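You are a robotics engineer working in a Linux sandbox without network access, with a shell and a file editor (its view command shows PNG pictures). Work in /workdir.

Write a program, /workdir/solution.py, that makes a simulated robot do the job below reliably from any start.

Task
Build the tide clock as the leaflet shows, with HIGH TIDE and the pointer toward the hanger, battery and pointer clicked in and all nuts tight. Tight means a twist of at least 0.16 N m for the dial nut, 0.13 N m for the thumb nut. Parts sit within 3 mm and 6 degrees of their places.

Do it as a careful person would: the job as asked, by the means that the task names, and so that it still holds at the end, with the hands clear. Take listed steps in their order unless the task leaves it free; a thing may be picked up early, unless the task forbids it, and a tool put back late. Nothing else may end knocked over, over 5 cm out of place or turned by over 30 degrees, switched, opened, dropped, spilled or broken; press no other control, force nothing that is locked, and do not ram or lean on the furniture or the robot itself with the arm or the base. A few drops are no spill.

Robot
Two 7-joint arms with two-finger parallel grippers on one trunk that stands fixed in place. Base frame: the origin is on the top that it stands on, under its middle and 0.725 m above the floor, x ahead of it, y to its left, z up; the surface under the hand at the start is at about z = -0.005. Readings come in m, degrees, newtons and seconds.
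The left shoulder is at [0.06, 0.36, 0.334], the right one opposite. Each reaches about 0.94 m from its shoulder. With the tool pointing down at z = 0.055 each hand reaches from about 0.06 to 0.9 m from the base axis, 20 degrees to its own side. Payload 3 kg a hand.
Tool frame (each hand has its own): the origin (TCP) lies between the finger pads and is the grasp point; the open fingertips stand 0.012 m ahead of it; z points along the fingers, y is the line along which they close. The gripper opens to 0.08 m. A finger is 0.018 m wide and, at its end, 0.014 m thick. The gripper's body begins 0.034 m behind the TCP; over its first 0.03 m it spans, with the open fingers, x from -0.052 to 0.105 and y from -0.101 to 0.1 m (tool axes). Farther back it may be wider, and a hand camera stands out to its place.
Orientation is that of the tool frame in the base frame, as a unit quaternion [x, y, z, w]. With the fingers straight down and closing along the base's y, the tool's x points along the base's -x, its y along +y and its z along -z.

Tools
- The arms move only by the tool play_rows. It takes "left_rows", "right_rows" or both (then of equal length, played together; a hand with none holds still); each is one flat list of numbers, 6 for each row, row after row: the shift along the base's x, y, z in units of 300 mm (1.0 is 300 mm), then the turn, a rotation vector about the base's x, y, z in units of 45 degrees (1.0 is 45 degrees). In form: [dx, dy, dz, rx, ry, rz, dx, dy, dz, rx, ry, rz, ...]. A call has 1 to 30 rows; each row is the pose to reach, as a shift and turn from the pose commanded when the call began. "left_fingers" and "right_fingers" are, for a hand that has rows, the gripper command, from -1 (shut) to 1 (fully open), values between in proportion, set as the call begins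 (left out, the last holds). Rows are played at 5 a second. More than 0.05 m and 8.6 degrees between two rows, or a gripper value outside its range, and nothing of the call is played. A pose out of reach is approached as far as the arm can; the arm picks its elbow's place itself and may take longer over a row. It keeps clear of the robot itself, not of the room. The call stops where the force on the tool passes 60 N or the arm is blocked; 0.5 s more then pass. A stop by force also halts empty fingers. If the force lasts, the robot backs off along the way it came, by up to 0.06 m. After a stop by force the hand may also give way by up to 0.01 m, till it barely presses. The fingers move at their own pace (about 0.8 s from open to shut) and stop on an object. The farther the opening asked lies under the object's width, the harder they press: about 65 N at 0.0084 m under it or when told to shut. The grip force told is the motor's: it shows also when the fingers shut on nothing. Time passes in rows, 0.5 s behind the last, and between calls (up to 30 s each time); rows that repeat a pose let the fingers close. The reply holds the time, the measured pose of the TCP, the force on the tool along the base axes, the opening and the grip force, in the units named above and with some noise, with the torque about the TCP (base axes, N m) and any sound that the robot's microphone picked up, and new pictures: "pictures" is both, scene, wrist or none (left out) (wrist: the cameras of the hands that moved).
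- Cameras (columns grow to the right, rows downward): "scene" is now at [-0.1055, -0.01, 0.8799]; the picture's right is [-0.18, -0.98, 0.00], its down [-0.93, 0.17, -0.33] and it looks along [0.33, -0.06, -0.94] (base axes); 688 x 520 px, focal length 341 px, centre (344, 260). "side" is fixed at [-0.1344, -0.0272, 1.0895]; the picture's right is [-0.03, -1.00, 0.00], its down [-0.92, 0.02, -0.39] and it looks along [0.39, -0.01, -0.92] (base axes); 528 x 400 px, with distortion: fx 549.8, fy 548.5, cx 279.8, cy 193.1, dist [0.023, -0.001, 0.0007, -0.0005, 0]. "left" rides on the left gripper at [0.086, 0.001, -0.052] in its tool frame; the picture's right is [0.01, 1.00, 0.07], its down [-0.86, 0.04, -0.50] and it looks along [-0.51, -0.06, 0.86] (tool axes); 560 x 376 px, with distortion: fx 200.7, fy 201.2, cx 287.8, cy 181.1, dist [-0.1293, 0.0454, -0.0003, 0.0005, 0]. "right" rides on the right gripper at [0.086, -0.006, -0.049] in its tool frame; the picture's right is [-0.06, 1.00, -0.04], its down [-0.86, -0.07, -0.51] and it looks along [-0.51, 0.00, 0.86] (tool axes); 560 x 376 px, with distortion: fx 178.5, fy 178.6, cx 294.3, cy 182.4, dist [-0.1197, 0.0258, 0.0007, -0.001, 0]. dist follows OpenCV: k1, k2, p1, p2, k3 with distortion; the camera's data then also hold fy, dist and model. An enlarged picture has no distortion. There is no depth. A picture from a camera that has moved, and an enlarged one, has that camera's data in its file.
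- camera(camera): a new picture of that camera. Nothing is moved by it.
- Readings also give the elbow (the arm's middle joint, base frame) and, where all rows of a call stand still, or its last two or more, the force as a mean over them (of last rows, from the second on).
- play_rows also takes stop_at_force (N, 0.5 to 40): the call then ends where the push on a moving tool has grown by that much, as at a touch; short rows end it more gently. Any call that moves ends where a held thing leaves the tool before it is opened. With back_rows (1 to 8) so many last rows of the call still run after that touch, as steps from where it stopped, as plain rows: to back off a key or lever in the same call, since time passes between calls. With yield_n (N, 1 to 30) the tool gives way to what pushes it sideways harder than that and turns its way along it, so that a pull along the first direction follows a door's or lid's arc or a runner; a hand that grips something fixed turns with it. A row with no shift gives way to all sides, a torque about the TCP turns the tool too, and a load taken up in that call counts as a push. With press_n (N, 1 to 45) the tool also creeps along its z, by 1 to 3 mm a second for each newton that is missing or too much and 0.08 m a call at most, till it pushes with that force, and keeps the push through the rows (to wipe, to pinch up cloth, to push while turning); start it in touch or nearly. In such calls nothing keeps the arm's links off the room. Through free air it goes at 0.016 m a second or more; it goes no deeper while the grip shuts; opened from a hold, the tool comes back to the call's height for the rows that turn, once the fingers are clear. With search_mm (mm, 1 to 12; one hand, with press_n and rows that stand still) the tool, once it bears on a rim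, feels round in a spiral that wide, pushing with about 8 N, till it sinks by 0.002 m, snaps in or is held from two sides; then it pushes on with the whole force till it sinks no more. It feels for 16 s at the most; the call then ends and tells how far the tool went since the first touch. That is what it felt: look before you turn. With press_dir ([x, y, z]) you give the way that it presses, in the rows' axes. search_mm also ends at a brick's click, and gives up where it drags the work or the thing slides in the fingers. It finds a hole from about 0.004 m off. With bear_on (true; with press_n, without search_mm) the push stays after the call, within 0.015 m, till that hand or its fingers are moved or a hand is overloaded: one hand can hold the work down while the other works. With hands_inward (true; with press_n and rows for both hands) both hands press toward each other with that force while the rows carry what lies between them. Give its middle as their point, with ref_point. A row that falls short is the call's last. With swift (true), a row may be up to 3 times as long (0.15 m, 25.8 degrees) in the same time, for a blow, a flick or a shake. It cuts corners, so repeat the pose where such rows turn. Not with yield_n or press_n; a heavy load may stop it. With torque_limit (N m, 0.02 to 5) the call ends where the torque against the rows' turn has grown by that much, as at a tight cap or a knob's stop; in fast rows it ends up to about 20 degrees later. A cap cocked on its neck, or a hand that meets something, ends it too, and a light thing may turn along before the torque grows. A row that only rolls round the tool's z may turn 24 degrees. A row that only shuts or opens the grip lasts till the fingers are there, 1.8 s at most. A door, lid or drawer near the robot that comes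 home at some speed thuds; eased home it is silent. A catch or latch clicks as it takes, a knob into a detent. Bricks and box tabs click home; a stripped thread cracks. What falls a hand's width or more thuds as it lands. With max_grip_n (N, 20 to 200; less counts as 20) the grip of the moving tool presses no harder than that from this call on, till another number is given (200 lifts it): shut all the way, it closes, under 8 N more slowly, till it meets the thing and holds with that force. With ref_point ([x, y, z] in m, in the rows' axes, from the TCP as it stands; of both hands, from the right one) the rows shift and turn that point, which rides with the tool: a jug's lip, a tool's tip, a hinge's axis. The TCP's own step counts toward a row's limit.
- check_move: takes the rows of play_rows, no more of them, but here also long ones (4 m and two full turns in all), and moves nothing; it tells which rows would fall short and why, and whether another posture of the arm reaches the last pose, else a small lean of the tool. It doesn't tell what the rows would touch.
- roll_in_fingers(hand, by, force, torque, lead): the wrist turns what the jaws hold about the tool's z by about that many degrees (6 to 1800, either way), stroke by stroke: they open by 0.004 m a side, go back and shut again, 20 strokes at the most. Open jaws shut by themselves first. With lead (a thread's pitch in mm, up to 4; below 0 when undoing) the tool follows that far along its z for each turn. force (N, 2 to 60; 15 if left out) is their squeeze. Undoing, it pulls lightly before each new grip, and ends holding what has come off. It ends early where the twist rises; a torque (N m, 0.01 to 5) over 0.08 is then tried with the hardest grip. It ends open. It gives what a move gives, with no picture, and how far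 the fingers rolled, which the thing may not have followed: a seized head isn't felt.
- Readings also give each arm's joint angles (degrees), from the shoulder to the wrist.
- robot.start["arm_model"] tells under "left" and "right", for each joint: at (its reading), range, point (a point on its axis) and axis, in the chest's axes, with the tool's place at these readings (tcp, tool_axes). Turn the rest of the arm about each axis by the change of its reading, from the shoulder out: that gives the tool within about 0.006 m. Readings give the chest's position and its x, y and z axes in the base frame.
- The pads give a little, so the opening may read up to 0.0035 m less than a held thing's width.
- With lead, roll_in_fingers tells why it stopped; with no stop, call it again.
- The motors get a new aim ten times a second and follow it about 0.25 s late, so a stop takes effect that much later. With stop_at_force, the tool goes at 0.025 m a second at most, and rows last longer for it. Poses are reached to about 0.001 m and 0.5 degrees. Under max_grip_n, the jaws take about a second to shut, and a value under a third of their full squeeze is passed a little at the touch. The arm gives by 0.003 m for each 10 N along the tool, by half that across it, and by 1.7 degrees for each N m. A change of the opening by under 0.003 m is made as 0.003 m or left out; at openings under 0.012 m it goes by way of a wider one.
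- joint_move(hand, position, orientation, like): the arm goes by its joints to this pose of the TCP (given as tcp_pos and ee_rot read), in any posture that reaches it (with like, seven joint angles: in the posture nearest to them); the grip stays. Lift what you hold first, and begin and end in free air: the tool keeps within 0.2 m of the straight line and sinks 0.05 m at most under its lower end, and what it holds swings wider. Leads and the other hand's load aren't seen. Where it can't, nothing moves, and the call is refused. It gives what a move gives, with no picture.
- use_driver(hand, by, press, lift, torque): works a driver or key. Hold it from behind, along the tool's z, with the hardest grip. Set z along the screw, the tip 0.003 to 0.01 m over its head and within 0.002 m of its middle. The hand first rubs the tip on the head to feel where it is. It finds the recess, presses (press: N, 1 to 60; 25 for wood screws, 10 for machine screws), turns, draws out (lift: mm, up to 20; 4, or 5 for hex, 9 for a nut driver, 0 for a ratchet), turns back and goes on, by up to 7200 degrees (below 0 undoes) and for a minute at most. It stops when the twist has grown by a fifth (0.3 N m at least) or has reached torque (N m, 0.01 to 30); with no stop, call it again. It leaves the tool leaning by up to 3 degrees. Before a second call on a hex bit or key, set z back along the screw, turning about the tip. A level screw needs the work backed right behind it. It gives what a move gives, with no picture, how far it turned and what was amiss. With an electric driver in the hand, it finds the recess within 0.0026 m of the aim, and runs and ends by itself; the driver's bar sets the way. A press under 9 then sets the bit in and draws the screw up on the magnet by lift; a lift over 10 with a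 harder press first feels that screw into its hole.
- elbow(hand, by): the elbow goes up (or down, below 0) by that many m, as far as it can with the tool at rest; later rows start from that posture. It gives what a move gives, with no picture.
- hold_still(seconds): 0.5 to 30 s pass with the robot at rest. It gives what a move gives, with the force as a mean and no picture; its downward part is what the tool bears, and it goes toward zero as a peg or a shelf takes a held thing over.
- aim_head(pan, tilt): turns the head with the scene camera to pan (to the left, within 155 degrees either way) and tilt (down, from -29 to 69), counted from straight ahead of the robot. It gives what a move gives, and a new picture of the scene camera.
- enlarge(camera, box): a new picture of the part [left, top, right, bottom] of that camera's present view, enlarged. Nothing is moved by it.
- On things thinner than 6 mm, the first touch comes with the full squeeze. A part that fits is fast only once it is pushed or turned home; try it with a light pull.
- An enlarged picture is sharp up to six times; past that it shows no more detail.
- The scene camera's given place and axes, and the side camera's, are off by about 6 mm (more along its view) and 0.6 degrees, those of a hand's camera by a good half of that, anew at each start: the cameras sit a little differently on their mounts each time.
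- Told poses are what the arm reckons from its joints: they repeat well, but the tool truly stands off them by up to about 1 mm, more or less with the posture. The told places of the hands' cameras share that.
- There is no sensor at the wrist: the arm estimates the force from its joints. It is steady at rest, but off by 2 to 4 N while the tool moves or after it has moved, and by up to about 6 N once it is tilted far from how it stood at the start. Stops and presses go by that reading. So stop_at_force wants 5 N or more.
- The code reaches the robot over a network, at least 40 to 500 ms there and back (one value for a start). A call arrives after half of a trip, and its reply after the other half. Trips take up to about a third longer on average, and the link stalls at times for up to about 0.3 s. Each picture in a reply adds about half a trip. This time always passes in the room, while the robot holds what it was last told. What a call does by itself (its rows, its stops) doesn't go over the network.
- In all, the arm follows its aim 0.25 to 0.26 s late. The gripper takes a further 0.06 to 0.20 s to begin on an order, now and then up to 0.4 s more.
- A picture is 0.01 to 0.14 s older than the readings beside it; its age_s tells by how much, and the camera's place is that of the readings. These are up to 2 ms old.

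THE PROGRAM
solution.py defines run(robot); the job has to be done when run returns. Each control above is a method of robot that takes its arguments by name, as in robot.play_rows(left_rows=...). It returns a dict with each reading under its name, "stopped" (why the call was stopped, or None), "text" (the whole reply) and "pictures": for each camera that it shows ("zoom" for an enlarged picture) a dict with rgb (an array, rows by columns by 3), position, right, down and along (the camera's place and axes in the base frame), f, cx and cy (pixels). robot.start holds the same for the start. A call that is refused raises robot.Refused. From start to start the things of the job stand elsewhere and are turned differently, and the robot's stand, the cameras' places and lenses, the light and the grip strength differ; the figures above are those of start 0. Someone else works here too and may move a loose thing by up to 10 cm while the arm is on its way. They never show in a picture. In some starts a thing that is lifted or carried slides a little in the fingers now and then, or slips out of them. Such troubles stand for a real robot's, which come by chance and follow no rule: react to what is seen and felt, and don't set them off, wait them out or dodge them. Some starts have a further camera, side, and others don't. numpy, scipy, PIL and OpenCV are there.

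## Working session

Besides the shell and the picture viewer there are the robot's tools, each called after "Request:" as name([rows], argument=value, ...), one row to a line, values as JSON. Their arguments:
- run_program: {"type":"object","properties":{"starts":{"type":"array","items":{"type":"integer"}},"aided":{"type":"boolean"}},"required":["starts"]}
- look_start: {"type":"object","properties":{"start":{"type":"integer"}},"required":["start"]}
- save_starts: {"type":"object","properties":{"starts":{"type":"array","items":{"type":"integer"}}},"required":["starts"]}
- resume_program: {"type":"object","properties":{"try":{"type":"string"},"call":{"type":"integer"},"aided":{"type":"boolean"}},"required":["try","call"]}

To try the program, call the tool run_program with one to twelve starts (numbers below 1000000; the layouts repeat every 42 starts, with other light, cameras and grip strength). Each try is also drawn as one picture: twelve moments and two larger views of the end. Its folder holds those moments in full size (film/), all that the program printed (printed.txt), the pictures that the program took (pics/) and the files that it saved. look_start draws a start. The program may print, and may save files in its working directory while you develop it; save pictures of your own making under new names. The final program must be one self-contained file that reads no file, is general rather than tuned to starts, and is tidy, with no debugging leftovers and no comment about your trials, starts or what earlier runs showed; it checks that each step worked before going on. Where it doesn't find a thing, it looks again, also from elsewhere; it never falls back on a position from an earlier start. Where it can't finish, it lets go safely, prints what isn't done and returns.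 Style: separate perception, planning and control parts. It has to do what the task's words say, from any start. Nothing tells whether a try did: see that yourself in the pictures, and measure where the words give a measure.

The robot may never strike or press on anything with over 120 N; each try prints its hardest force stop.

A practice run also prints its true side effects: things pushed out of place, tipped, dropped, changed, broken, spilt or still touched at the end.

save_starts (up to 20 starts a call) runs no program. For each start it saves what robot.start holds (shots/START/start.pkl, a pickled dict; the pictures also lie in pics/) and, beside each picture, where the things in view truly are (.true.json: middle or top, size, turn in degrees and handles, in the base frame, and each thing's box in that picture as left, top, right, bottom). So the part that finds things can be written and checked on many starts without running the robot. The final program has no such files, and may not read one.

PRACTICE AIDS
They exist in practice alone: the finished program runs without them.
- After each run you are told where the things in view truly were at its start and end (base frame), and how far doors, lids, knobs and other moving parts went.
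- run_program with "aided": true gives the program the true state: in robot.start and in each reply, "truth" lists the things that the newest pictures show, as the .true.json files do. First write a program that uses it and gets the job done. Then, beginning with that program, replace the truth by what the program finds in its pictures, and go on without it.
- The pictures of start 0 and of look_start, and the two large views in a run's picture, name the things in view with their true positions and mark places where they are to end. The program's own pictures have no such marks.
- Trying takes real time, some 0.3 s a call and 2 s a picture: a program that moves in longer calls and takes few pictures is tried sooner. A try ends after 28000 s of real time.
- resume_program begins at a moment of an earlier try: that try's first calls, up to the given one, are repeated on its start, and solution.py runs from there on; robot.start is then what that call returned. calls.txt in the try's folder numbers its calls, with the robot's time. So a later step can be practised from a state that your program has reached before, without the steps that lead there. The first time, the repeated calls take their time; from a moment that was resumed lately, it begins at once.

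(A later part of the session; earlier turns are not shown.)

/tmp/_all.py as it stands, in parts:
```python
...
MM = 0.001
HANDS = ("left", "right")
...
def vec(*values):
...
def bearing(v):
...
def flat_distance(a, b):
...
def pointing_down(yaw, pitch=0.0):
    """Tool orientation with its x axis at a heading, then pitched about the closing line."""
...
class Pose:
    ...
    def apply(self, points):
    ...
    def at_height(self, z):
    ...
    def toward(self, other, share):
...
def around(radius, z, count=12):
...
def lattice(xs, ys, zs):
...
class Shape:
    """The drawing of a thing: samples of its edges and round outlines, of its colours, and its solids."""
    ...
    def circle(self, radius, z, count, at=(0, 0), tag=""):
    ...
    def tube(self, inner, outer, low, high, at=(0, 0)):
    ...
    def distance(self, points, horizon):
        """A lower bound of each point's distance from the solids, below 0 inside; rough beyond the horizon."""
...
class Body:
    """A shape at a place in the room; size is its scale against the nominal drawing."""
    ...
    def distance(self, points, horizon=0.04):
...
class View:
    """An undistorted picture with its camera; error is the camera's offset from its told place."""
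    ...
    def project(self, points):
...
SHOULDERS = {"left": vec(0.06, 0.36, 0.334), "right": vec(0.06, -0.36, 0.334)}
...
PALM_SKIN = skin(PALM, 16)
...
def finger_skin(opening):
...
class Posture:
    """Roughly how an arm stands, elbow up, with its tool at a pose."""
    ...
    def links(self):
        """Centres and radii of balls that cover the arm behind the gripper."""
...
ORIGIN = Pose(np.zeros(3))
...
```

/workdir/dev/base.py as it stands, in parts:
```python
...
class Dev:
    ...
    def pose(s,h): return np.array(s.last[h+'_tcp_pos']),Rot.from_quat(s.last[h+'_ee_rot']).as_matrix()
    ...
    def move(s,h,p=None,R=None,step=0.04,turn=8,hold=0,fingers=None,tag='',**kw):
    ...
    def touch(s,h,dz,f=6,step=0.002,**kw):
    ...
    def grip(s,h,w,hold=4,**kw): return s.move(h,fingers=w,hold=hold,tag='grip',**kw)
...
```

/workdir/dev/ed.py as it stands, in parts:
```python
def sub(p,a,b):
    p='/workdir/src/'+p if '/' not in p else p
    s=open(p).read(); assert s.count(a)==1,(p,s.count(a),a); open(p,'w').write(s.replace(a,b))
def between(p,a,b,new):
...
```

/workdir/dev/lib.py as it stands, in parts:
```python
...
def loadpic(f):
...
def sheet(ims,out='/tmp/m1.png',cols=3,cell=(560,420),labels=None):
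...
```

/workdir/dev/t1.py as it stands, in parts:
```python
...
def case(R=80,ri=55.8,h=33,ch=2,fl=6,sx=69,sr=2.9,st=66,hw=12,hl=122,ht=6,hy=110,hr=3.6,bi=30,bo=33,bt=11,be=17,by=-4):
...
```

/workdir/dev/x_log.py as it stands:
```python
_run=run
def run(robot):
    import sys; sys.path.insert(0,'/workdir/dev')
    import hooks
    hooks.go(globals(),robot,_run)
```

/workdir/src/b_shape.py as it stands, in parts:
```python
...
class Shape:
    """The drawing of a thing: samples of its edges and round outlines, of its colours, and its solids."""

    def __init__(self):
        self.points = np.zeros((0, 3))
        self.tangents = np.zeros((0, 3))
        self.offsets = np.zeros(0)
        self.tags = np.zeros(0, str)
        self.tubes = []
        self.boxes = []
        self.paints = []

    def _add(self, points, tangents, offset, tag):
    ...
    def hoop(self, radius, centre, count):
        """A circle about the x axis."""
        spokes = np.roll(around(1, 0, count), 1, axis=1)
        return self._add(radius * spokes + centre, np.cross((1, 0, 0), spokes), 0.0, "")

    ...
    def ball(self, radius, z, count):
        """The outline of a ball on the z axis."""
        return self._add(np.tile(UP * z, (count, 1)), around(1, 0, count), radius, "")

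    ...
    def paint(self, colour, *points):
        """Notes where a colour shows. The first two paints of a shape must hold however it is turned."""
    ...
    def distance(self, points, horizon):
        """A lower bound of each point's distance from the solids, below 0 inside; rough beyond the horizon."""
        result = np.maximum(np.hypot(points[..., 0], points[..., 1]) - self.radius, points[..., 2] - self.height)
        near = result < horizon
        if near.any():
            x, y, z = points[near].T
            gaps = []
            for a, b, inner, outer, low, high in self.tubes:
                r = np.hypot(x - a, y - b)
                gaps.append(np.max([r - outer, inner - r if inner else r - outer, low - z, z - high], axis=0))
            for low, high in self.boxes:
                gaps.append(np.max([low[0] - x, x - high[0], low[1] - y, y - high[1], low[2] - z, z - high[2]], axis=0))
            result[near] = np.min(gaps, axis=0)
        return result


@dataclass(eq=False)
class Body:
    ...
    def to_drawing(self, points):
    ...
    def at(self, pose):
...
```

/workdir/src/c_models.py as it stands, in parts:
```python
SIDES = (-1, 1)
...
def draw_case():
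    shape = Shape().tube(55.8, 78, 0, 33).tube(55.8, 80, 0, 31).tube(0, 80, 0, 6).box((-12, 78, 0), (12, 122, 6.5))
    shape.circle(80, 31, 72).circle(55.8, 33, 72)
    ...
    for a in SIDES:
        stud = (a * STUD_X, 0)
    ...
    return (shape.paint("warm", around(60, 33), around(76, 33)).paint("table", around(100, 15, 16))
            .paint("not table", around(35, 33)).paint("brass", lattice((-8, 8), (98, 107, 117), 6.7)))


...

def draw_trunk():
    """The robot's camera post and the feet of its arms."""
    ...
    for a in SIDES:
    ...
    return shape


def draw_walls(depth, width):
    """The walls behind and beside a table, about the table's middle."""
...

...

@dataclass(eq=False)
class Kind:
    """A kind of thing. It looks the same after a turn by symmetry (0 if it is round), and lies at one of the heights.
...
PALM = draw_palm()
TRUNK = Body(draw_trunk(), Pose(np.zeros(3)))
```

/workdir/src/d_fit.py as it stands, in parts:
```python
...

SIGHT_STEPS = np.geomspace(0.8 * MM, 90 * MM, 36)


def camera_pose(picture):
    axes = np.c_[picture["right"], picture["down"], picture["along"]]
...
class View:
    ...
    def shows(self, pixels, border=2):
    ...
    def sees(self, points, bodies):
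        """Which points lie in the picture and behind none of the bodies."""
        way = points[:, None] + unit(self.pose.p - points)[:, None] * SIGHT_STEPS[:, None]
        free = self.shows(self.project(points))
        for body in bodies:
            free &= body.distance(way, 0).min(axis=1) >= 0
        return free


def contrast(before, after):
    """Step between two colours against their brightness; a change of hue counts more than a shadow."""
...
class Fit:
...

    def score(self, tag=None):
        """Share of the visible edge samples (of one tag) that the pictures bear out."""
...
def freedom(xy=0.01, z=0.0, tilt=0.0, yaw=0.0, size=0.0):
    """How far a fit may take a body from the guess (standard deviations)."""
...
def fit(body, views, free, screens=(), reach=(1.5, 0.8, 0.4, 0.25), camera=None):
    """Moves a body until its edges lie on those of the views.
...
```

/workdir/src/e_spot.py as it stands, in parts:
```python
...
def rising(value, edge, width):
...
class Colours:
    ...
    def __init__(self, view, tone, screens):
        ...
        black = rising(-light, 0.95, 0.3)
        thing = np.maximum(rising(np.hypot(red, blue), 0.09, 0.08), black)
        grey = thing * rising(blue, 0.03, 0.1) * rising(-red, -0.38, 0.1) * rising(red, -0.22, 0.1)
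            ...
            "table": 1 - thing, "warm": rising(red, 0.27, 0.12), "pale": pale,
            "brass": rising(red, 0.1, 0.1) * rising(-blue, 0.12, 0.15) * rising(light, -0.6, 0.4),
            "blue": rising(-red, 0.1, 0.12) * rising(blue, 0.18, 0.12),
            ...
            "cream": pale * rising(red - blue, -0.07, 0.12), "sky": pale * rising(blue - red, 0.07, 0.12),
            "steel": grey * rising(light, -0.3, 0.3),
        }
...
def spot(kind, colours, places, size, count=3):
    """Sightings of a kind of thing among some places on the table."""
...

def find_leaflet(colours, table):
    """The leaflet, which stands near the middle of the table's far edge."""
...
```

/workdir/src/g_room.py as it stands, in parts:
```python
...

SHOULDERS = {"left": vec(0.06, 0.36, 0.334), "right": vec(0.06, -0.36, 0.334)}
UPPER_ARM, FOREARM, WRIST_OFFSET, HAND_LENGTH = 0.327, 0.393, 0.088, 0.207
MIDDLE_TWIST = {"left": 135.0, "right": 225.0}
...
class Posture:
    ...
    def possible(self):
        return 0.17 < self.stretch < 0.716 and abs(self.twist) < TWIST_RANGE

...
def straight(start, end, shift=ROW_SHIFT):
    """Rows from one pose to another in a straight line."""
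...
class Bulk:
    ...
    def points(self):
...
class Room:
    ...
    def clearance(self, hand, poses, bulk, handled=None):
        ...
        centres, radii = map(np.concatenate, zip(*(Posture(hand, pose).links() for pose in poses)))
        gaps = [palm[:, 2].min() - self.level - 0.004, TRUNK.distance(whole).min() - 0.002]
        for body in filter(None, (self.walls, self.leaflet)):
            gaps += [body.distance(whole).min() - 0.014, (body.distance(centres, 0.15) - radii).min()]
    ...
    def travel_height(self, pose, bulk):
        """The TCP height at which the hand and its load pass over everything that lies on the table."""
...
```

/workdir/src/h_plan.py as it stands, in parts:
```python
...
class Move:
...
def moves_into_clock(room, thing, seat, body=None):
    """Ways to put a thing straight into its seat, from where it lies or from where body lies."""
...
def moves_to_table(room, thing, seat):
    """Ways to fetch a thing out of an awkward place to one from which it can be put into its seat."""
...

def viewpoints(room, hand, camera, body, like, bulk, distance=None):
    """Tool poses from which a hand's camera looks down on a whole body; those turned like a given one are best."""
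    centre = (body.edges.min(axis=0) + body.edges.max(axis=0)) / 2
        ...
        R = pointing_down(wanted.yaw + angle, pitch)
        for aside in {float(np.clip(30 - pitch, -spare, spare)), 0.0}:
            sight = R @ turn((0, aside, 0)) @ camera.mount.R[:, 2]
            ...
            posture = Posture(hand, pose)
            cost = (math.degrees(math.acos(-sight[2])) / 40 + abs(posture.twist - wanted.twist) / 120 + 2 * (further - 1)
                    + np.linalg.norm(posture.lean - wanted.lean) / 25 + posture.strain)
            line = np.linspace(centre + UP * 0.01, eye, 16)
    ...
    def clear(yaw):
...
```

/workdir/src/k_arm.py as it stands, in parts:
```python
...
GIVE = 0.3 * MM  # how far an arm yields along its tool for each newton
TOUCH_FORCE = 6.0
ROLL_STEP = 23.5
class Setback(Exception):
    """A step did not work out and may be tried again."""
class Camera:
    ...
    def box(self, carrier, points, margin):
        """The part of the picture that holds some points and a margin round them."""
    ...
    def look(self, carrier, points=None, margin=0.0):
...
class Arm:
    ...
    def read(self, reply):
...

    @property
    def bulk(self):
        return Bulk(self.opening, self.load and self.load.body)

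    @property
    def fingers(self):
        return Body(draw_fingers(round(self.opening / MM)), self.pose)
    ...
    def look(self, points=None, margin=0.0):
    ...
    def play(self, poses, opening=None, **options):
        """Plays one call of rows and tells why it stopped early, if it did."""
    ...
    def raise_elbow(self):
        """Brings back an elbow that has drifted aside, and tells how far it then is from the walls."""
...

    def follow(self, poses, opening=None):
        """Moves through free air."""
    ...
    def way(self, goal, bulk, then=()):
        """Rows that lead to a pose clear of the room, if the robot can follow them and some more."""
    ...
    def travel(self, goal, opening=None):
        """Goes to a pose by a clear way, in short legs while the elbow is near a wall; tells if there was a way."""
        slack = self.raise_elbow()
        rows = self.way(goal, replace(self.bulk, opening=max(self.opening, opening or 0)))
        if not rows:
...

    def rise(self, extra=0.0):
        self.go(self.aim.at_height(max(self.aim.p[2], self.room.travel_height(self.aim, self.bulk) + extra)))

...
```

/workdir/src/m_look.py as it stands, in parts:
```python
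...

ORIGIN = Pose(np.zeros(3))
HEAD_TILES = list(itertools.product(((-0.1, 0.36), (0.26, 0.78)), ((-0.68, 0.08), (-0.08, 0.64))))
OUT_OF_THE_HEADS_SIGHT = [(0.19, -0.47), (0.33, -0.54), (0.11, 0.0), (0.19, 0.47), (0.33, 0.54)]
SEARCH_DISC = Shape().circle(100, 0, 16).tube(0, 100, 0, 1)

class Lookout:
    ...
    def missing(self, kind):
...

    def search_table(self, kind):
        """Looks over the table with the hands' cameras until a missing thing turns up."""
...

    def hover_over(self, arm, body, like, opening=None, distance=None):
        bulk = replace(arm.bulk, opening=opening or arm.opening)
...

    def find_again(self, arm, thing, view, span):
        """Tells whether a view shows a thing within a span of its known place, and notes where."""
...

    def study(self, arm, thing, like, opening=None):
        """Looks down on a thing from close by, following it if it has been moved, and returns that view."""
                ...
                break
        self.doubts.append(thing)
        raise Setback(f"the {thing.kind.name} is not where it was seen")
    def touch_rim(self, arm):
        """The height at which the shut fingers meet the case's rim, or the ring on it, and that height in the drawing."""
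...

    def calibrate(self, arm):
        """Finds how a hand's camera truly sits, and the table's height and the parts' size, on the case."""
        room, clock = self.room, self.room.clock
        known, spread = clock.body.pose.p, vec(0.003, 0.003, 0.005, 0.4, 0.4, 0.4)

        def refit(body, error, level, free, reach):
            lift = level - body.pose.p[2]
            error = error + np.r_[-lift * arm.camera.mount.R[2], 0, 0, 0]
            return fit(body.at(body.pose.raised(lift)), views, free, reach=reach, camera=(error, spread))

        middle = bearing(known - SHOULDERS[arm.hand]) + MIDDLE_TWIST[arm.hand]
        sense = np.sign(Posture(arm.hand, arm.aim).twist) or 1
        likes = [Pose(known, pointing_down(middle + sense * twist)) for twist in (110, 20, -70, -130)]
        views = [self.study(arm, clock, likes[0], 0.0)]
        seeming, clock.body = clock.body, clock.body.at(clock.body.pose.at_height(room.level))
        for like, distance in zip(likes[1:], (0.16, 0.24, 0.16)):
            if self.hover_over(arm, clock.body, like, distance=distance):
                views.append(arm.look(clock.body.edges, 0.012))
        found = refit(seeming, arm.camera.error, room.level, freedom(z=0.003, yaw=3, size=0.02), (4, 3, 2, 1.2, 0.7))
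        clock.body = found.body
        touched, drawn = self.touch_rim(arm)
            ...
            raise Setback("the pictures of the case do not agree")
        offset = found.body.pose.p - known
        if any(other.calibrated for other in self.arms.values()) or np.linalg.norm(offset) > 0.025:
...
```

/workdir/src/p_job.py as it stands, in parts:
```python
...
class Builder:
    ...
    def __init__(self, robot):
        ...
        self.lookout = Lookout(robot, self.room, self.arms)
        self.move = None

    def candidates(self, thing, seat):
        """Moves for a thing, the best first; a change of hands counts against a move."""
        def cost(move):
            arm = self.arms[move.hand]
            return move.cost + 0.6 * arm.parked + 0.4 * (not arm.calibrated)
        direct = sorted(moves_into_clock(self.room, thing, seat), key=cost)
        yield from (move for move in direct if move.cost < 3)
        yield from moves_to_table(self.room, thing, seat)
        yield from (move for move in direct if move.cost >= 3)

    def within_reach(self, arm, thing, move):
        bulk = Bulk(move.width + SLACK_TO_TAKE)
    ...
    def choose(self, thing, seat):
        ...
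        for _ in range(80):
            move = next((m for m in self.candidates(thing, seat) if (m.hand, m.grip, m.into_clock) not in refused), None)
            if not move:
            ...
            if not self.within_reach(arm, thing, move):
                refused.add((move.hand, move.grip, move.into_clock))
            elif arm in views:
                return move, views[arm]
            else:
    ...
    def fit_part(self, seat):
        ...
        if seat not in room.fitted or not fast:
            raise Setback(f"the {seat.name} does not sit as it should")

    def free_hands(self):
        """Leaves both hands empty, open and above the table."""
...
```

View /tmp/m3.png

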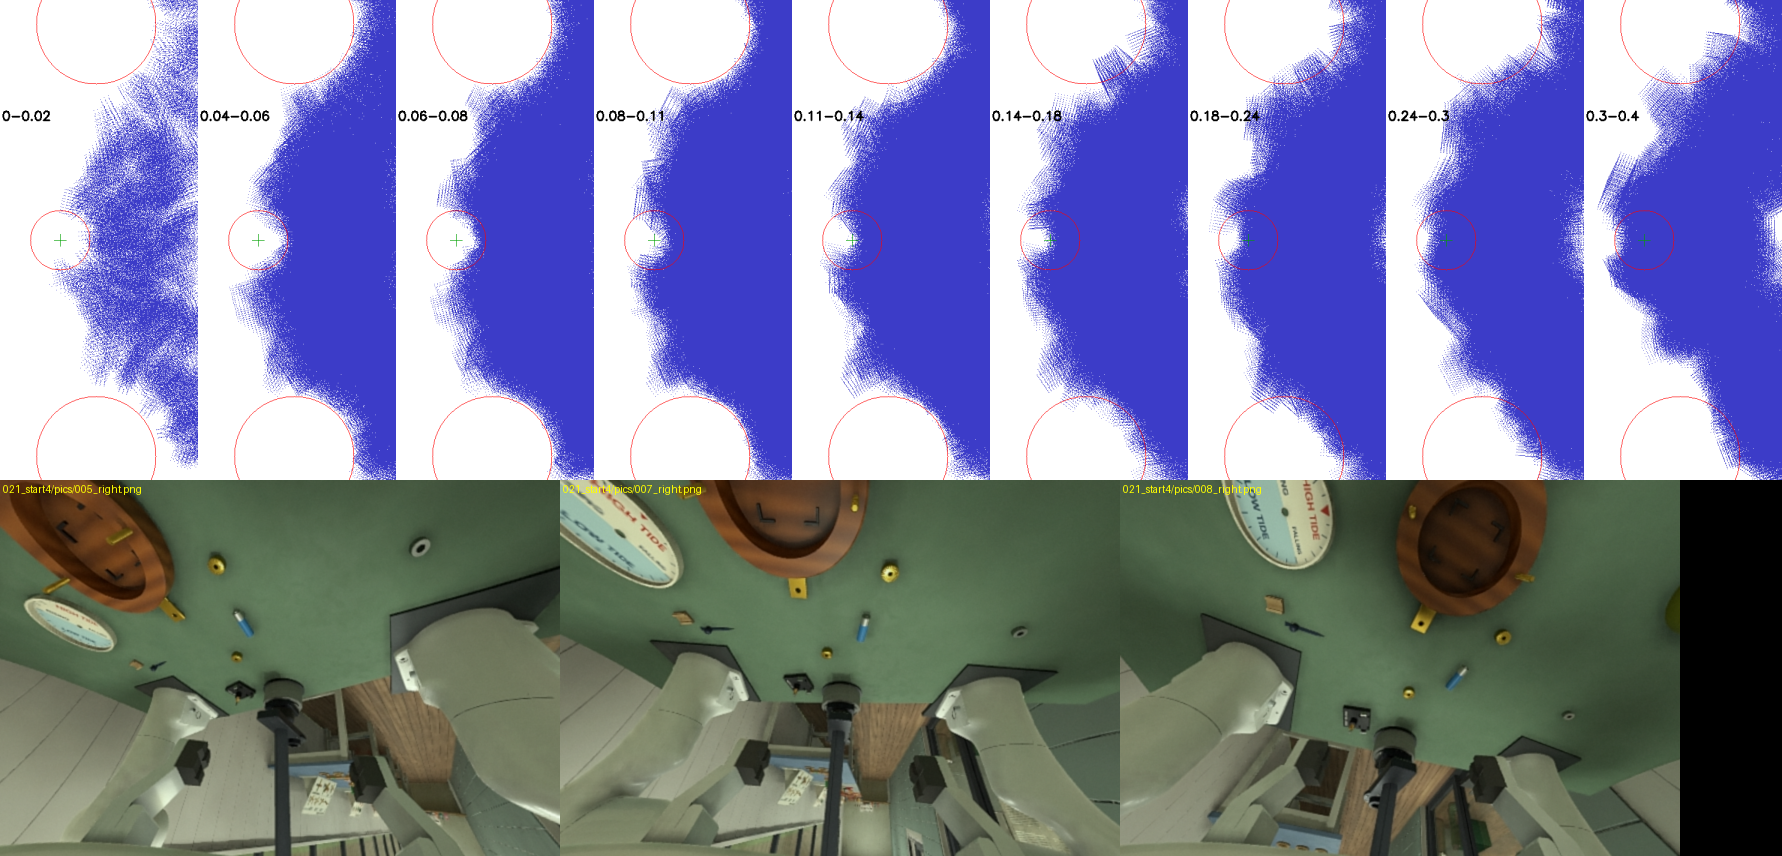

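```bash
cd /workdir/dev && cat > t14.py <<'E'
from t11 import *
from scipy.optimize import least_squares
def bnd(r): return r['rows'][r['k']].toward(r['rows'][r['k']-1],min(r['short']/.009,1))
H=np.vstack([PALM_SKIN,finger_skin(80)])
pc=lambda v:(len(v),np.percentile(v,[0,5,25,50,75,95,100]).round())
print('j4',pc([Posture(r['hand'],bnd(r)).stretch*1e3 for r in R if r['k']>4 and '4' in r['why'].split('at')[0]]))
O=[r for r in R if r['what']=='other' and r['k']>4 and 'meet' in r['why']]
def seg(p,a,b): t=np.clip((p-a)@(b-a)/((b-a)@(b-a)),0,1); return np.linalg.norm(p-a-t[:,None]*(b-a),axis=1)
def gaps(r,x):
    p=bnd(r); S=SHOULDERS['left' if r['hand']=='right' else 'right']; h=p.apply(H); c,rad=Posture(r['hand'],p).links()
    rr=np.linalg.norm((h-S)[:,:2],axis=1); a,b=S-(0,x[3],0),S+(0,x[3],0)
    return np.array([np.maximum(rr-x[0],h[:,2]-x[1]).min(),rr.min()-x[2],seg(h,a,b).min()-x[4],(seg(c[:3],a,b)-rad[:3]).min()-x[5],seg(c[3:4],a,b).min()-rad[3]-x[6]])
s=least_squares(lambda x:[gaps(r,x).min()*1e3 for r in O],[.1,.14,.07,.07,.075,.07,.04],loss='soft_l1',f_scale=3,x_scale=.01); print(s.x)
G=np.array([gaps(r,s.x) for r in O])
for k in range(5):
    if (G.argmin(1)==k).any(): print(k,pc(G.min(1)[G.argmin(1)==k]*1e3))
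for r in R:
    if r['what']=='own' and 'body' in r['why'] and r['k']>4:
        p=bnd(r); r['g']=np.linalg.norm((p.apply(H)-SHOULDERS[r['hand']])[:,:2],axis=1).min()*1e3; r['s']=Posture(r['hand'],p).stretch*1e3
for z in(.01,.04,.07,.1,.14,.2,.28): 
    X=[r for r in R if 'g' in r and r['z']==z]; print('own',z,pc([r['g'] for r in X]),pc([r['s'] for r in X]))
X=[r for r in R if r['what']=='post' and r['k']>4 and 'body' in r['why']]
K=Body(Shape().tube(0,46,-15,60).tube(0,32,0,85).tube(0,20,0,110).tube(0,35,0,200,(-28,0)).tube(0,40,0,900,(-45,0)),ORIGIN)
for z in(.01,.04,.07,.1,.14,.2,.28): print('post',z,pc([K.distance(bnd(r).apply(H),1).min()*1e3 for r in X if r['z']==z]))
print([(r['hand'][0],round(r['ang']),float(r['z']),int(r['pitch']),round(min(K.distance(Posture(r['hand'],bnd(r)).links()[0],1)-Posture(r['hand'],bnd(r)).links()[1])*1e3)) for r in X if K.distance(bnd(r).apply(H),1).min()>.012][:50])
print('early',[(r['hand'][0],round(r['ang']),float(r['z']),r['k'],r['why'][-9:]) for r in R if r['k']<=4][:30])
ims=[]
for n in(5,7,8):
    P=loadpic(glob.glob(f'../runs/021*/pics/00{n}_right.png')[0]); Km=np.array([[P['f'],0,P['cx']],[0,P['fy'],P['cy']],[0,0,1]]); P['rgb']=cv2.undistort(P['rgb'],Km,np.array(P['dist'])); v=View(P,np.zeros(6))
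    c=v.project(vec(0,0,.07)).astype(int); im=cv2.resize(cv2.getRectSubPix(v.rgb,(110,110),(float(c[0]),float(c[1]))),None,fx=5,fy=5,interpolation=cv2.INTER_CUBIC); im=(255*(im/255)**.6).astype(np.uint8)
    for q in np.vstack([lattice((-.06,-.03,0,.03,.06),0,(0.03,.06,.09,.12,.15)),around(.036,0,24)]): cv2.circle(im,tuple(((v.project(q)-c+55)*5).astype(int).tolist()),2,(255,0,0) if q[0]>0 else (0,255,255),-1)
    ims.append(im)
sheet(ims,cols=3,cell=(480,480))
E
python t14.py
```

```text
j4 (175, array([127., 157., 168., 172., 173., 197., 213.]))
[0.0975 0.1435 0.064  0.0856 0.0545 0.049  0.0435]
0 (169, array([-14., -10.,  -5.,   0.,   5.,   8.,  77.]))
1 (29, array([-15., -10.,  -5.,  -0.,   6.,  13.,  15.]))
2 (48, array([-19., -15.,  -7.,   1.,   4.,   8.,  21.]))
3 (43, array([-14., -12.,  -4.,   0.,   3.,   7.,  10.]))
4 (31, array([-24., -18., -12.,  -0.,   5.,  22.,  26.]))
own 0.01 (62, array([ 77.,  80.,  87.,  94.,  99., 107., 170.])) (62, array([131., 134., 158., 173., 197., 252., 260.]))
own 0.04 (27, array([ 77.,  80.,  87.,  91.,  97., 103., 113.])) (27, array([105., 108., 135., 145., 173., 216., 224.]))
own 0.07 (11, array([ 92.,  93.,  95., 105., 130., 148., 165.])) (11, array([128., 137., 154., 162., 209., 230., 231.]))
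own 0.1 (9, array([ 67.,  76.,  95., 100., 107., 136., 156.])) (9, array([173., 173., 174., 181., 202., 218., 223.]))
own 0.14 (9, array([ 55.,  57.,  84.,  98., 138., 192., 220.])) (9, array([171., 171., 173., 175., 189., 217., 220.]))
own 0.2 (23, array([ 60.,  60.,  85., 107., 142., 189., 202.])) (23, array([165., 168., 174., 181., 200., 211., 211.]))
own 0.28 (29, array([ 39.,  71.,  92., 106., 116., 168., 202.])) (29, array([176., 184., 190., 194., 206., 228., 337.]))
post 0.01 (108, array([-19., -13.,  -8.,  -2.,   1.,  54., 116.]))
post 0.04 (71, array([-20., -12.,  -4.,   1.,   7.,  49.,  64.]))
post 0.07 (49, array([-37., -23.,  -8.,  -2.,   3.,  26.,  57.]))
post 0.1 (41, array([-24., -20., -12.,  -2.,   7.,  50., 112.]))
post 0.14 (49, array([-27., -16., -12.,  -7.,  19.,  49.,  60.]))
post 0.2 (34, array([-35., -34., -28., -14.,  -6.,  29.,  87.]))
post 0.28 (23, array([-39., -38., -33., -28., -20., 119., 189.]))
[('l', 64, 0.2, 35, 46), ('l', -41, 0.14, 0, -12), ('l', -38, 0.1, 48, -61), ('l', -23, 0.14, 48, -36), ('l', 45, 0.01, 0, 58), ('l', 1, 0.14, 48, -73), ('l', -10, 0.2, 48, -28), ('l', 25, 0.01, 35, -28), ('l', -36, 0.14, 0, -12), ('l', -46, 0.01, 48, -83), ('l', -32, 0.04, -25, 10), ('r', -20, 0.01, 35, -30), ('r', 40, 0.07, 35, -78), ('r', 4, 0.07, 35, -28), ('r', 52, 0.01, 48, -79), ('r', -17, 0.14, 48, -35), ('r', -20, 0.1, 35, -33), ('r', -13, 0.1, 48, -27), ('r', 24, 0.1, 48, -54), ('r', 43, 0.1, 35, -63), ('l', 36, 0.01, 35, -29), ('l', -36, 0.14, 35, -72), ('l', -8, 0.14, -25, -12), ('l', 40, 0.04, 0, 46), ('l', -6, 0.04, 48, -57), ('l', -55, 0.01, 0, 38), ('l', -20, 0.07, 0, 5), ('r', 13, 0.14, -25, -9), ('r', -34, 0.04, 0, 46), ('r', -41, 0.01, 0, 55), ('r', -19, 0.14, 35, -42), ('r', 27, 0.1, -25, -26), ('r', 31, 0.14, -25, -19), ('r', -45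, 0.01, 0, 58), ('r', -43, 0.01, 0, 55), ('r', -40, 0.04, 0, 46), ('r', 3, 0.07, 0, 8), ('r', -13, 0.28, 35, 151), ('l', -55, 0.1, 0, 31), ('l', 40, 0.01, 35, -27), ('l', 46, 0.04, 48, -26), ('l', -43, 0.14, 0, -19), ('l', -11, 0.07, 48, -39), ('l', 50, 0.28, 48, 235), ('l', -39, 0.07, 48, -60), ('l', 62, 0.07, 35, 46), ('r', 36, 0.14, 0, -1), ('r', -35, 0.04, 0, 40), ('r', 3, 0.2, 48, -81), ('r', 25, 0.01, -25, 2)]
early [('l', 29, 0.07, 4, "ot's body"), ('l', 62, 0.01, 4, "ot's body"), ('l', -62, 0.2, 4, 'other arm'), ('l', 40, 0.01, 4, 'shoulder)'), ('l', -62, 0.28, 4, 'other arm'), ('l', 83, 0.01, 4, "ot's body"), ('l', -57, 0.14, 3, 'other arm'), ('l', -53, 0.28, 4, 'other arm'), ('l', -70, 0.01, 3, "ot's body"), ('l', 66, 0.01, 4, "ot's body"), ('l', -59, 0.04, 4, "ot's body"), ('l', -65, 0.1, 3, 'other arm'), ('l', -72, 0.01, 3, "ot's body"), ('l', 23, 0.07, 4, 'shoulder)'), ('l', -60, 0.14, 4, "ot's body"), ('l', -42, 0.1, 3, 'other arm'), ('l', 84, 0.01, 4, "ot's body"), ('l', -52, 0.01, 4, "ot's body"), ('l', -56, 0.04, 3, 'other arm'), ('l', -50, 0.28, 4, 'other arm'), ('l', -53, 0.28, 4, 'other arm'), ('l', -74, 0.01, 4, "ot's body"), ('l', -73, 0.28, 3, 'other arm'), ('l', -68, 0.04, 3, 'other arm'), ('l', 4, 0.28, 3, 'other arm'), ('l', -24, 0.2, 4, 'other arm'), ('l', 62, 0.14, 4, "ot's body"), ('l', -64, 0.2, 3, 'other arm'), ('l', -63, 0.1, 3, 'other arm'), ('l', -65, 0.28, 3, 'other arm')]
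```

View /tmp/m1.png

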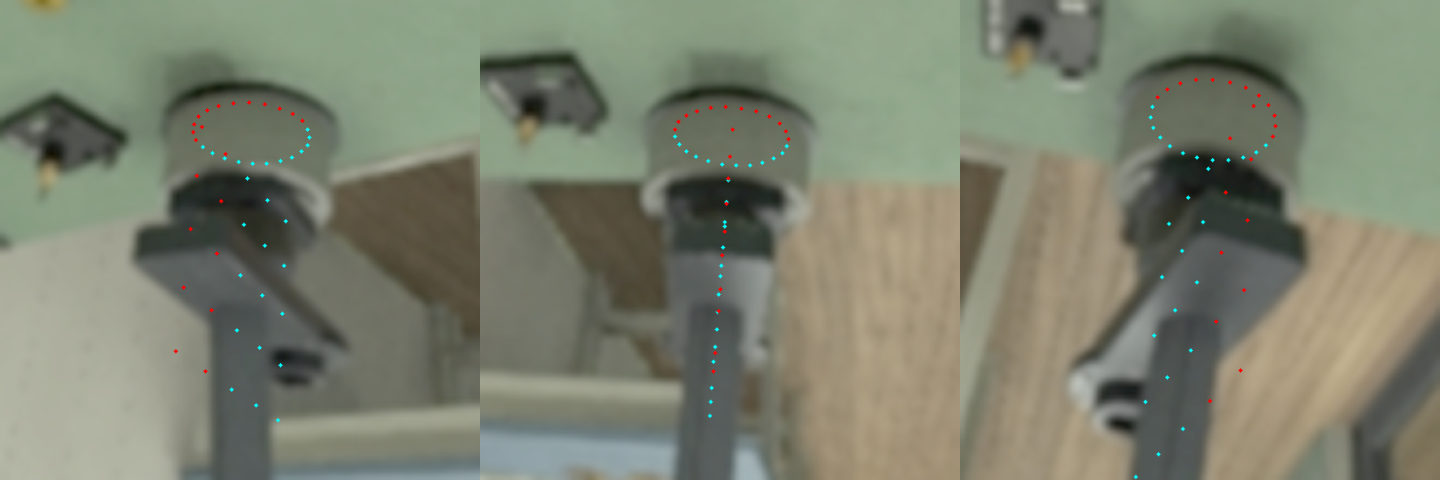

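```bash
cd /workdir/dev
cat > e.py <<'E'
from ed import *
sub('b_shape.py','''@dataclass(eq=False)
class Body:''','''    def hides(self, points, eye):
        """Which points have a solid between them and the eye."""
        ray = eye - points
        ray = np.where(np.abs(ray) < 1e-9, 1e-9, ray)
        start = 0.8 / np.linalg.norm(ray, axis=1)
        hidden = np.zeros(len(points), bool)
        for low, high in self.boxes:
            a, b = (low - points) / ray, (high - points) / ray
            hidden |= np.maximum(np.minimum(a, b).max(axis=1), start) < np.minimum(np.maximum(a, b).min(axis=1), 1)
        square = (ray[:, :2] ** 2).sum(axis=1)
        for x, y, inner, outer, low, high in self.tubes:
            nearest = (((x, y) - points[:, :2]) * ray[:, :2]).sum(axis=1) / square
            miss = ((points[:, :2] - (x, y) + nearest[:, None] * ray[:, :2]) ** 2).sum(axis=1)
            bore, whole = (np.sqrt(np.maximum(radius ** 2 - miss, 0) / square) for radius in (inner, outer))
            a, b = (low - points[:, 2]) / ray[:, 2], (high - points[:, 2]) / ray[:, 2]
            enters = np.max([np.minimum(a, b), nearest - whole, start], axis=0)
            leaves = np.minimum(np.minimum(np.maximum(a, b), nearest + whole), 1)
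            hidden |= (enters < leaves) & ((enters < nearest - bore) | (leaves > nearest + bore))
        return hidden


@dataclass(eq=False)
class Body:''')
sub('b_shape.py','''        return result


    def hides''','''        return result

    def hides''')
sub('d_fit.py','''SIGHT_STEPS = np.geomspace(0.8 * MM, 90 * MM, 36)


''','')
between('d_fit.py','        way = points[:, None] + unit','def contrast','''        free = self.shows(self.project(points))
        for body in bodies:
            free &= ~body.shape.hides(body.to_drawing(points), body.to_drawing(self.pose.p))
        return free


''')
# telling marks instead of tags
import re
for f in ('b_shape.py','c_models.py','d_fit.py'):
    p='/workdir/src/'+f; s=open(p).read()
    s=s.replace('tag=""','telling=False').replace('self.tags = np.zeros(0, str)','self.telling = np.zeros(0, bool)')
    s=s.replace('0.0, "")','0.0, False)').replace('radius, "")','radius, False)')
    s=re.sub(r', (tag=)?"(hanger|stud|shaft|horizon|hole)"\)',', telling=True)',s)
    s=re.sub(r'\btags\b','telling',s); s=re.sub(r'\btag\b','telling',s); s=s.replace('np.zeros(0, str)','np.zeros(0, bool)')
    open(p,'w').write(s)
sub('b_shape.py','''"""The drawing of a thing: samples of its edges and round outlines, of its colours, and its solids."""''','''"""The drawing of a thing: samples of its edges and round outlines, of its colours, and its solids.

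    Telling edges are the few that set the thing apart from a turned or a similar one.
    """''')
between('d_fit.py','    def score(self','def search','''    def score(self):
        """Share of the visible edge samples that the pictures bear out; less if the telling ones are missing."""
        if len(self.trust) < 4:
            return 0.0
        telling = self.trust[self.telling]
        return float(min(self.trust.mean(), 2 * telling.mean()) if len(telling) > 12 else self.trust.mean())


''')
sub('c_models.py','''.paint("brass", lattice((-8, 8), (98, 107, 117), 6.7)))''','''.paint("brass", lattice((-8, 8), (98, 107, 117), 6.7))
            .paint("not table", lattice((-8, 8), (98, 107, 117), 6.7)))''')
sub('e_spot.py','''        thing = np.maximum(rising(np.hypot(red, blue), 0.09, 0.08), black)''','''        glare = rising(view.smooth[..., :2].min(axis=-1), 232, 20) * rising(light, 0.25, 0.2)
        thing = np.max([rising(np.hypot(red, blue), 0.09, 0.08), black, glare], axis=0)''')
sub('e_spot.py','''"brass": rising(red, 0.1, 0.1) * rising(-blue, 0.12, 0.15) * rising(light, -0.6, 0.4),''','''"brass": np.maximum(rising(red, 0.1, 0.1) * rising(-blue, 0.12, 0.15) * rising(light, -0.6, 0.4), glare),''')
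sub('e_spot.py','''"steel": grey * rising(light, -0.3, 0.3),''','''"steel": np.maximum(grey * rising(light, -0.3, 0.3), glare),''')
between('c_models.py','def draw_trunk','def draw_walls','''def draw_post():
    """The post that carries the head."""
    return Shape().tube(0, 50, -15, 55).box((-65, -24, 92), (66, 24, 124)).tube(0, 28, 0, 600, (-15, 0))


def draw_trunk():
    """The post and the feet of the arms, as far as they hide the table."""
    shape = draw_post()
    for a in SIDES:
        shape.box((-110, a * 250, -15), (140, a * 470, 0)).box((-90, a * 270, 0), (90, a * 450, 50))
        shape.tube(0, 72, 0, 140, (60, a * 360)).tube(0, 58, 0, 380, (60, a * 360))
    return shape


def draw_column():
    """The room round an arm's foot and shoulder that the robot keeps its hands out of."""
    shape = Shape().tube(0, 96, -15, 146).tube(0, 66, 0, 400)
    for y in (-86, -43, 43, 86):
        shape.tube(0, 54, 290, 390, (0, y))
    return shape


''')
sub('c_models.py','''TRUNK = Body(draw_trunk(), Pose(np.zeros(3)))''','''ORIGIN = Pose(np.zeros(3))
POST, TRUNK = Body(draw_post(), ORIGIN), Body(draw_trunk(), ORIGIN)
SHOULDERS = {"left": vec(0.06, 0.36, 0.334), "right": vec(0.06, -0.36, 0.334)}
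COLUMNS = {hand: Body(draw_column(), Pose(SHOULDERS[hand]).at_height(0)) for hand in HANDS}''')
sub('m_look.py','ORIGIN = Pose(np.zeros(3))\n','')
sub('g_room.py','''SHOULDERS = {"left": vec(0.06, 0.36, 0.334), "right": vec(0.06, -0.36, 0.334)}\n''','')
sub('g_room.py','''        gaps = [palm[:, 2].min() - self.level - 0.004, TRUNK.distance(whole).min() - 0.002]
''','''        gaps = [palm[:, 2].min() - self.level - 0.004, POST.distance(whole).min() - 0.002,
                (POST.distance(centres, 0.15) - radii).min() + 0.02]
        for side, body in COLUMNS.items():
            gaps.append(body.distance(whole).min() / 2)
            if side != hand:
                gaps.append((body.distance(centres, 0.15) - radii).min() / 2 + 0.003)
''')
sub('g_room.py','0.17 < self.stretch','0.176 < self.stretch')
between('k_arm.py','    def follow','    def way','''    def follow(self, poses, opening=None, **options):
        """Moves through free air."""
        stopped = self.play(poses, opening, **options)
        if stopped or np.linalg.norm(self.pose.p - poses[-1].p) > 0.006:
            raise Setback(f"the {self.hand} hand did not get through: {stopped or 'out of reach'}")

    def go(self, goal, opening=None):
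        """Moves in a straight line; unless that is upward, slowly and ready to stop at a touch."""
        guard = {} if goal.p[2] > self.aim.p[2] + 0.002 else {"stop_at_force": GUARD_FORCE}
        self.follow(straight(self.aim, goal, 0.025), opening, **guard)

''')
between('k_arm.py','''        slack = self.raise_elbow()
        rows = self.way''','    def rise','''        slack, bulk = self.raise_elbow(), replace(self.bulk, opening=max(self.opening, opening or 0))
        rows = self.way(goal, bulk)
        if not rows:
            return False
        above = goal.at_height(self.room.travel_height(goal, bulk))
        descends = goal.p[2] < above.p[2] - 0.004
        if descends:
            rows = [row for row in rows if flat_distance(row.p, goal.p) > 1e-5 or row.p[2] > above.p[2] - 1e-5] + [above]
        while rows:
            count = int(np.clip((slack - 0.12) / 0.015, 5, 24))
            self.follow(rows[:count], opening)
            rows = rows[count:]
            slack = self.raise_elbow() if rows else slack
        if descends:
            self.go(goal)
        return True

''')
sub('k_arm.py','TOUCH_FORCE = 6.0','TOUCH_FORCE, GUARD_FORCE = 6.0, 10.0')
sub('k_arm.py','''        self.go(self.aim.at_height(max(self.aim.p[2], self.room.travel_height(self.aim, self.bulk) + extra)))''','''        height = self.room.travel_height(self.aim, self.bulk) + extra
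        if height > self.aim.p[2]:
            self.go(self.aim.at_height(height))''')
between('m_look.py','    def calibrate','        offset = found.body.pose.p - known','''    def calibrate(self, arm):
        """Finds how a hand's camera truly sits, and the table's height and the parts' size, on the case."""
        room, clock = self.room, self.room.clock
        known, views, sightings = clock.body.pose.p, [], []
        middle = bearing(known - SHOULDERS[arm.hand]) + MIDDLE_TWIST[arm.hand]
        sense = np.sign(Posture(arm.hand, arm.aim).twist) or 1
        for twist, distance in ((110, None), (20, 0.16), (-70, 0.24), (-130, 0.16)):
            views.append(self.study(arm, clock, Pose(known, pointing_down(middle + sense * twist)), 0.0, distance))
            sightings.append(clock.body)
            clock.body = clock.body.at(clock.body.pose.at_height(room.level))
        found = fit_camera(sightings, views, room.level, 0.004)
        if not found:
            raise Setback("the pictures of the case do not agree")
        clock.body = found.body
        touched, drawn = self.touch_rim(arm)
        arm.rise()
        found = fit_camera(sightings, [*views, arm.look(clock.body.edges, 0.006)], touched - drawn * found.body.size * MM, 0.0)
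        if not found:
            raise Setback("the case does not stand where the hand felt it")
''')
sub('e_spot.py','def find_leaflet','''def fit_camera(sightings, views, level, doubt):
    """Fits a body that stands at a level, give or take doubt, together with the error of the camera that saw it.

    The sightings are the body as it seemed to stand in the first views. Gives None if a view disagrees.
    """
    rows = [np.c_[np.eye(3), -view.told.R] for view, _ in zip(views, sightings)] + [np.diag([0, 0, 3, 0.3, 0.3, 0.2])]
    goals = [body.pose.p for body in sightings] + [vec(0, 0, 3 * level, 0, 0, 0)]
    x, y, _, *shift = np.linalg.lstsq(np.vstack(rows), np.concatenate(goals), rcond=None)[0]
    body = sightings[0].at(Pose(vec(x, y, level), sightings[0].pose.R))
    found = fit(body, views, freedom(z=doubt, yaw=3, size=0.02), reach=(5, 3, 2, 1.2, 0.7, 0.4),
                camera=(np.r_[shift, 0, 0, 0], vec(0.004, 0.004, 0.006, 0.4, 0.4, 0.4)))
    worst = min(fit(found.body, [view], freedom(xy=0.2 * MM), reach=(0.6,)).score() for view in views)
    return found if worst > 0.45 else None


def find_leaflet''')
between('m_look.py','    def hover_over','    def find_again','''    def hover_over(self, arm, body, like, opening=None, distance=None, slant=0):
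        bulk = replace(arm.bulk, opening=opening or arm.opening)
        poses = viewpoints(self.room, arm.hand, arm.camera, body, like, bulk, distance, slant)
        return any(arm.travel(pose, opening) for pose in itertools.islice(poses, 10))

''')
between('m_look.py','    def study','        self.doubts.append','''    def study(self, arm, thing, like, opening=None, distance=None):
        """Looks down on a thing from close by, following it if it has been moved, and returns that view."""
        slant = 0
        for _ in range(4):
            if not self.hover_over(arm, thing.body, like, opening, distance, slant):
                raise Setback(f"the {arm.hand} hand cannot get a look at the {thing.kind.name}")
            view = arm.look(thing.body.edges, 0.022)
            if self.find_again(arm, thing, view, 0.021):
                return view
            if not self.find_again(arm, thing, arm.look(), 0.135):
                if slant:
                    break
                slant, distance = 30, 0.24
''')
sub('h_plan.py','like, bulk, distance=None):\n    """Tool poses from which a hand\'s camera looks down on a whole body; those turned like a given one are best."""',
 'like, bulk, distance, slant):\n    """Tool poses from which a hand\'s camera sees a whole body, best at a slant from above and turned like a given one."""')
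sub('h_plan.py','np.clip(30 - pitch, -spare, spare)','np.clip(30 - pitch - slant, -spare, spare)')
sub('h_plan.py','''cost = (math.degrees(math.acos(-sight[2])) / 40 + abs(posture.twist - wanted.twist) / 120 + 2 * (further - 1)
                    + np''','''cost = (abs(math.degrees(math.acos(-sight[2])) - slant) / 40 + abs(posture.twist - wanted.twist) / 120
                    + 2 * (further - 1) + np''')
sub('h_plan.py','''    @property
    def width(self):''','''    @property
    def key(self):
        return self.hand, self.grip.spot[:2], self.grip.yaw, self.grip.pitch, self.into_clock

    @property
    def width(self):''')
between('p_job.py','    def candidates','    def within_reach','''    def candidates(self, thing, seat):
        """Moves for a thing, the best first; a change of hands counts against a move, and so do failed tries."""
        def cost(move):
            arm = self.arms[move.hand]
            return move.cost + 0.6 * arm.parked + 0.4 * (not arm.calibrated) + self.tried.count(move.key)
        direct = sorted(moves_into_clock(self.room, thing, seat), key=cost)
        yield from (move for move in direct if cost(move) < 4)
        yield from (move for move in moves_to_table(self.room, thing, seat) if self.tried.count(move.key) < 2)
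        yield from (move for move in direct if cost(move) >= 4)

''')
sub('p_job.py','if (m.hand, m.grip, m.into_clock) not in refused','if m.key not in refused')
sub('p_job.py','''refused.add((move.hand, move.grip, move.into_clock))
            elif arm in views:
''','''refused.add(move.key)
            elif arm in views:
                self.tried.append(move.key)
''')
sub('p_job.py','''        self.move = None
''','''        self.move = None
        self.tried = []
''')
sub('p_job.py','''            raise Setback(f"the {seat.name} does not sit as it should")
''','''            raise Setback(f"the {seat.name} does not sit as it should")
        self.tried.clear()
''')
E
python e.py && cd .. && grep -n 'telling' src/*.py | cut -c1-170 && python build.py dev/x_once.py dev/x_log.py && cat dev/t7.py dev/tp.py
```

```text
src/b_shape.py:24:        self.telling = np.zeros(0, bool)
src/b_shape.py:29:    def _add(self, points, tangents, offset, telling):
src/b_shape.py:33:        self.telling = np.r_[self.telling, np.broadcast_to(telling, len(points))]
src/b_shape.py:36:    def circle(self, radius, z, count, at=(0, 0), telling=False):
src/b_shape.py:37:        return self._add(around(radius, z, count) + (*at, 0), np.cross(UP, around(1, 0, count)), 0.0, telling)
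src/b_shape.py:44:    def line(self, a, b, count, offset=0.0, telling=False):
src/b_shape.py:46:        return self._add(a + np.outer((np.arange(count) + 0.5) / count, b - a), unit(b - a), offset, telling)
src/b_shape.py:48:    def rod(self, a, b, radius, count, telling=False):
src/b_shape.py:50:        return self.line(a, b, count, radius, telling).line(a, b, count, -radius, telling)
src/b_shape.py:74:        return self._add(pose.apply(other.points), other.tangents @ pose.R.T, other.offsets, other.telling)
src/c_models.py:8:    shape.circle(3.6, 6.7, 12, (0, 110), telling=True).line((-11, 122, 6.7), (11, 122, 6.7), 6, telling=True)
src/c_models.py:11:        shape.rod((*stud, 36), (*stud, 63), 2.9, 12, telling=True).tube(0, 2.6, 33, 66, stud)
src/c_models.py:12:        shape.line((a * 12, 82, 6.7), (a * 12, 121, 6.7), 12, telling=True)
src/c_models.py:24:    shape.tube(0, 3.7, 0, 37.2).rod((0, 0, 27), (0, 0, 37), 4, 10, telling=True).circle(4, 26.4, 16, telling=True)
src/c_models.py:25:    shape.tube(0, 1.7, 0, 47).rod((0, 0, 39), (0, 0, 47), 2, 8, telling=True).circle(2, 38.5, 12, telling=True)
src/c_models.py:56:        shape.line((a * 7, 0, 3), (a * 46, 0, 3), 14, telling=True)
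src/c_models.py:86:        shape.circle(3.1, 19, 16, (a * STUD_X, 0), telling=True)
src/d_fit.py:112:    telling: np.ndarray
src/d_fit.py:116:        """Share of the visible edge samples that the pictures bear out; less if the telling ones are missing."""
src/d_fit.py:119:        telling = self.trust[self.telling]
src/d_fit.py:120:        return float(min(self.trust.mean(), 2 * telling.mean()) if len(telling) > 12 else self.trust.mean())
src/d_fit.py:179:    telling = np.concatenate([body.shape.telling[t.index] for t in traces])
src/d_fit.py:180:    return Fit(placed(state), error + state[7:], telling, trust)
from lib import *
import time
for d in sorted(glob.glob('/workdir/runs/022_*')):
    if not os.path.exists(d+'/truth.pkl'): continue
    s=SC[int(d.split('start')[1])%42]; TT=pickle.load(open(d+'/truth.pkl','rb')); T=[truebody(t,s) for t in TT if 'leaf' not in t['name']]
    lf=[t for t in TT if 'leaf' in t['name']][0]
    v=View(loadpic(sorted(glob.glob(d+'/pics/*scene.png'))[-1]),np.zeros(6)); table=find_table(v,-0.005)
    allp=table.pose.apply(lattice(np.arange(-.42,.42,.003),np.arange(-.63,.63,.003),0))
    tone=main_tone(tones(v.sample(v.project(allp[::37]))))
    L=find_leaflet(Colours(v,tone,[TRUNK]),table); print(d,'leaflet',L.pose.p[:2]-lf['centre'][:2],'%.1f %.3f'%(L.pose.yaw-lf['yaw'],L.size-lf['size'][0]/.42))
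    for i,v in enumerate(zooms(d)):
        t0=time.time(); P=allp[v.shows(v.project(allp))]
        c=Colours(v,main_tone(tones(v.sample(v.project(P[::11])))),[TRUNK,L]); out=[]
        for k in KINDS:
            S=spot(k,c,P,s); 
            for kk,b in T:
                if kk is k and v.shows(v.project(b.pose.p),10):
                    m=[x for x in S if flat_distance(x.body.pose.p,b.pose.p)<0.03]
                    out.append('%s %s'%(k.name,'%.2f/%d'%(m[0].score,wrap(m[0].body.pose.yaw-b.pose.yaw,k.symmetry or 1)) if m else 'MISS')); S=[x for x in S if x not in m]
            out+=['?%s %.2f'%(k.name,x.score) for x in S[:1] if x.score>0.5]
        print(i,'%.1fs'%(time.time()-t0),'; '.join(sorted(out,key=lambda x:x[0]=='?')))
from lib import *
import time
os.chdir('/workdir'); sys.path.insert(0,'.')
from tools_list import truth
def mkroom(s):
    st=pickle.load(open(f'shots/{s}/start.pkl','rb')); TT=truth(s)
    T=[Thing(*truebody(t,SC[s])) for t in TT if 'leaf' not in t['name']]
    c=[t for t in T if t.kind is CASE][0]; z=c.body.pose.p[2]
    for k,p in {0:(.129,-.449),32:(.152,-.492)}.items():
        if k==s: T.append(Thing(DIAL_NUT,Body(DIAL_NUT.shape,Pose.upright((*p,z)),SC[s])))
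    room=Room(find_table(View(st['pictures']['scene'],np.zeros(6)),z)); room.size=SC[s]
    lf=[t for t in TT if 'leaf' in t['name']][0]
    room.leaflet=Body(LEAFLET,Pose.upright((*lf['centre'][:2],z),lf['yaw']),lf['size'][0]/0.42)
    room.clock=c; room.loose=[t for t in T if t is not c]; return room
if __name__=='__main__':
  for s in map(int,sys.argv[1:]) if sys.argv[1:] else range(42):
    room=mkroom(s); out=[]; t0=time.time()
    for seat in SEATS:
        th=[t for t in room.loose if t.kind is seat.kind]
        if th:
            M=sorted(moves_into_clock(room,th[0],seat),key=lambda m:m.cost); tag=seat.name[:2] if seat.kind is not DIAL_NUT else 'nut'
            txt='%s%.1f'%(M[0].hand[0],M[0].cost) if M else '-'
            if not M or M[0].cost>3:
                m=next(moves_to_table(room,th[0],seat),None); txt+='[%s p%d %.1f]'%(m.hand[0],m.grip.pitch,m.cost) if m else '[NONE]'
            room.loose.remove(th[0])
        room.build_in(seat,room.seated(seat))
        if seat.kind in(DIAL_NUT,THUMB_NUT):
            b=room.seated(seat); p=b.pose.at_height(b.top+.006).p; r=[np.ptp(stroke_range(room,h,p,0.03)) for h in HANDS]
            if min(r)<270: txt+='(%d,%d)'%tuple(r)
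        out.append(tag+':'+txt)
    print(s,' '.join(out),'%.0fs'%(time.time()-t0))
```

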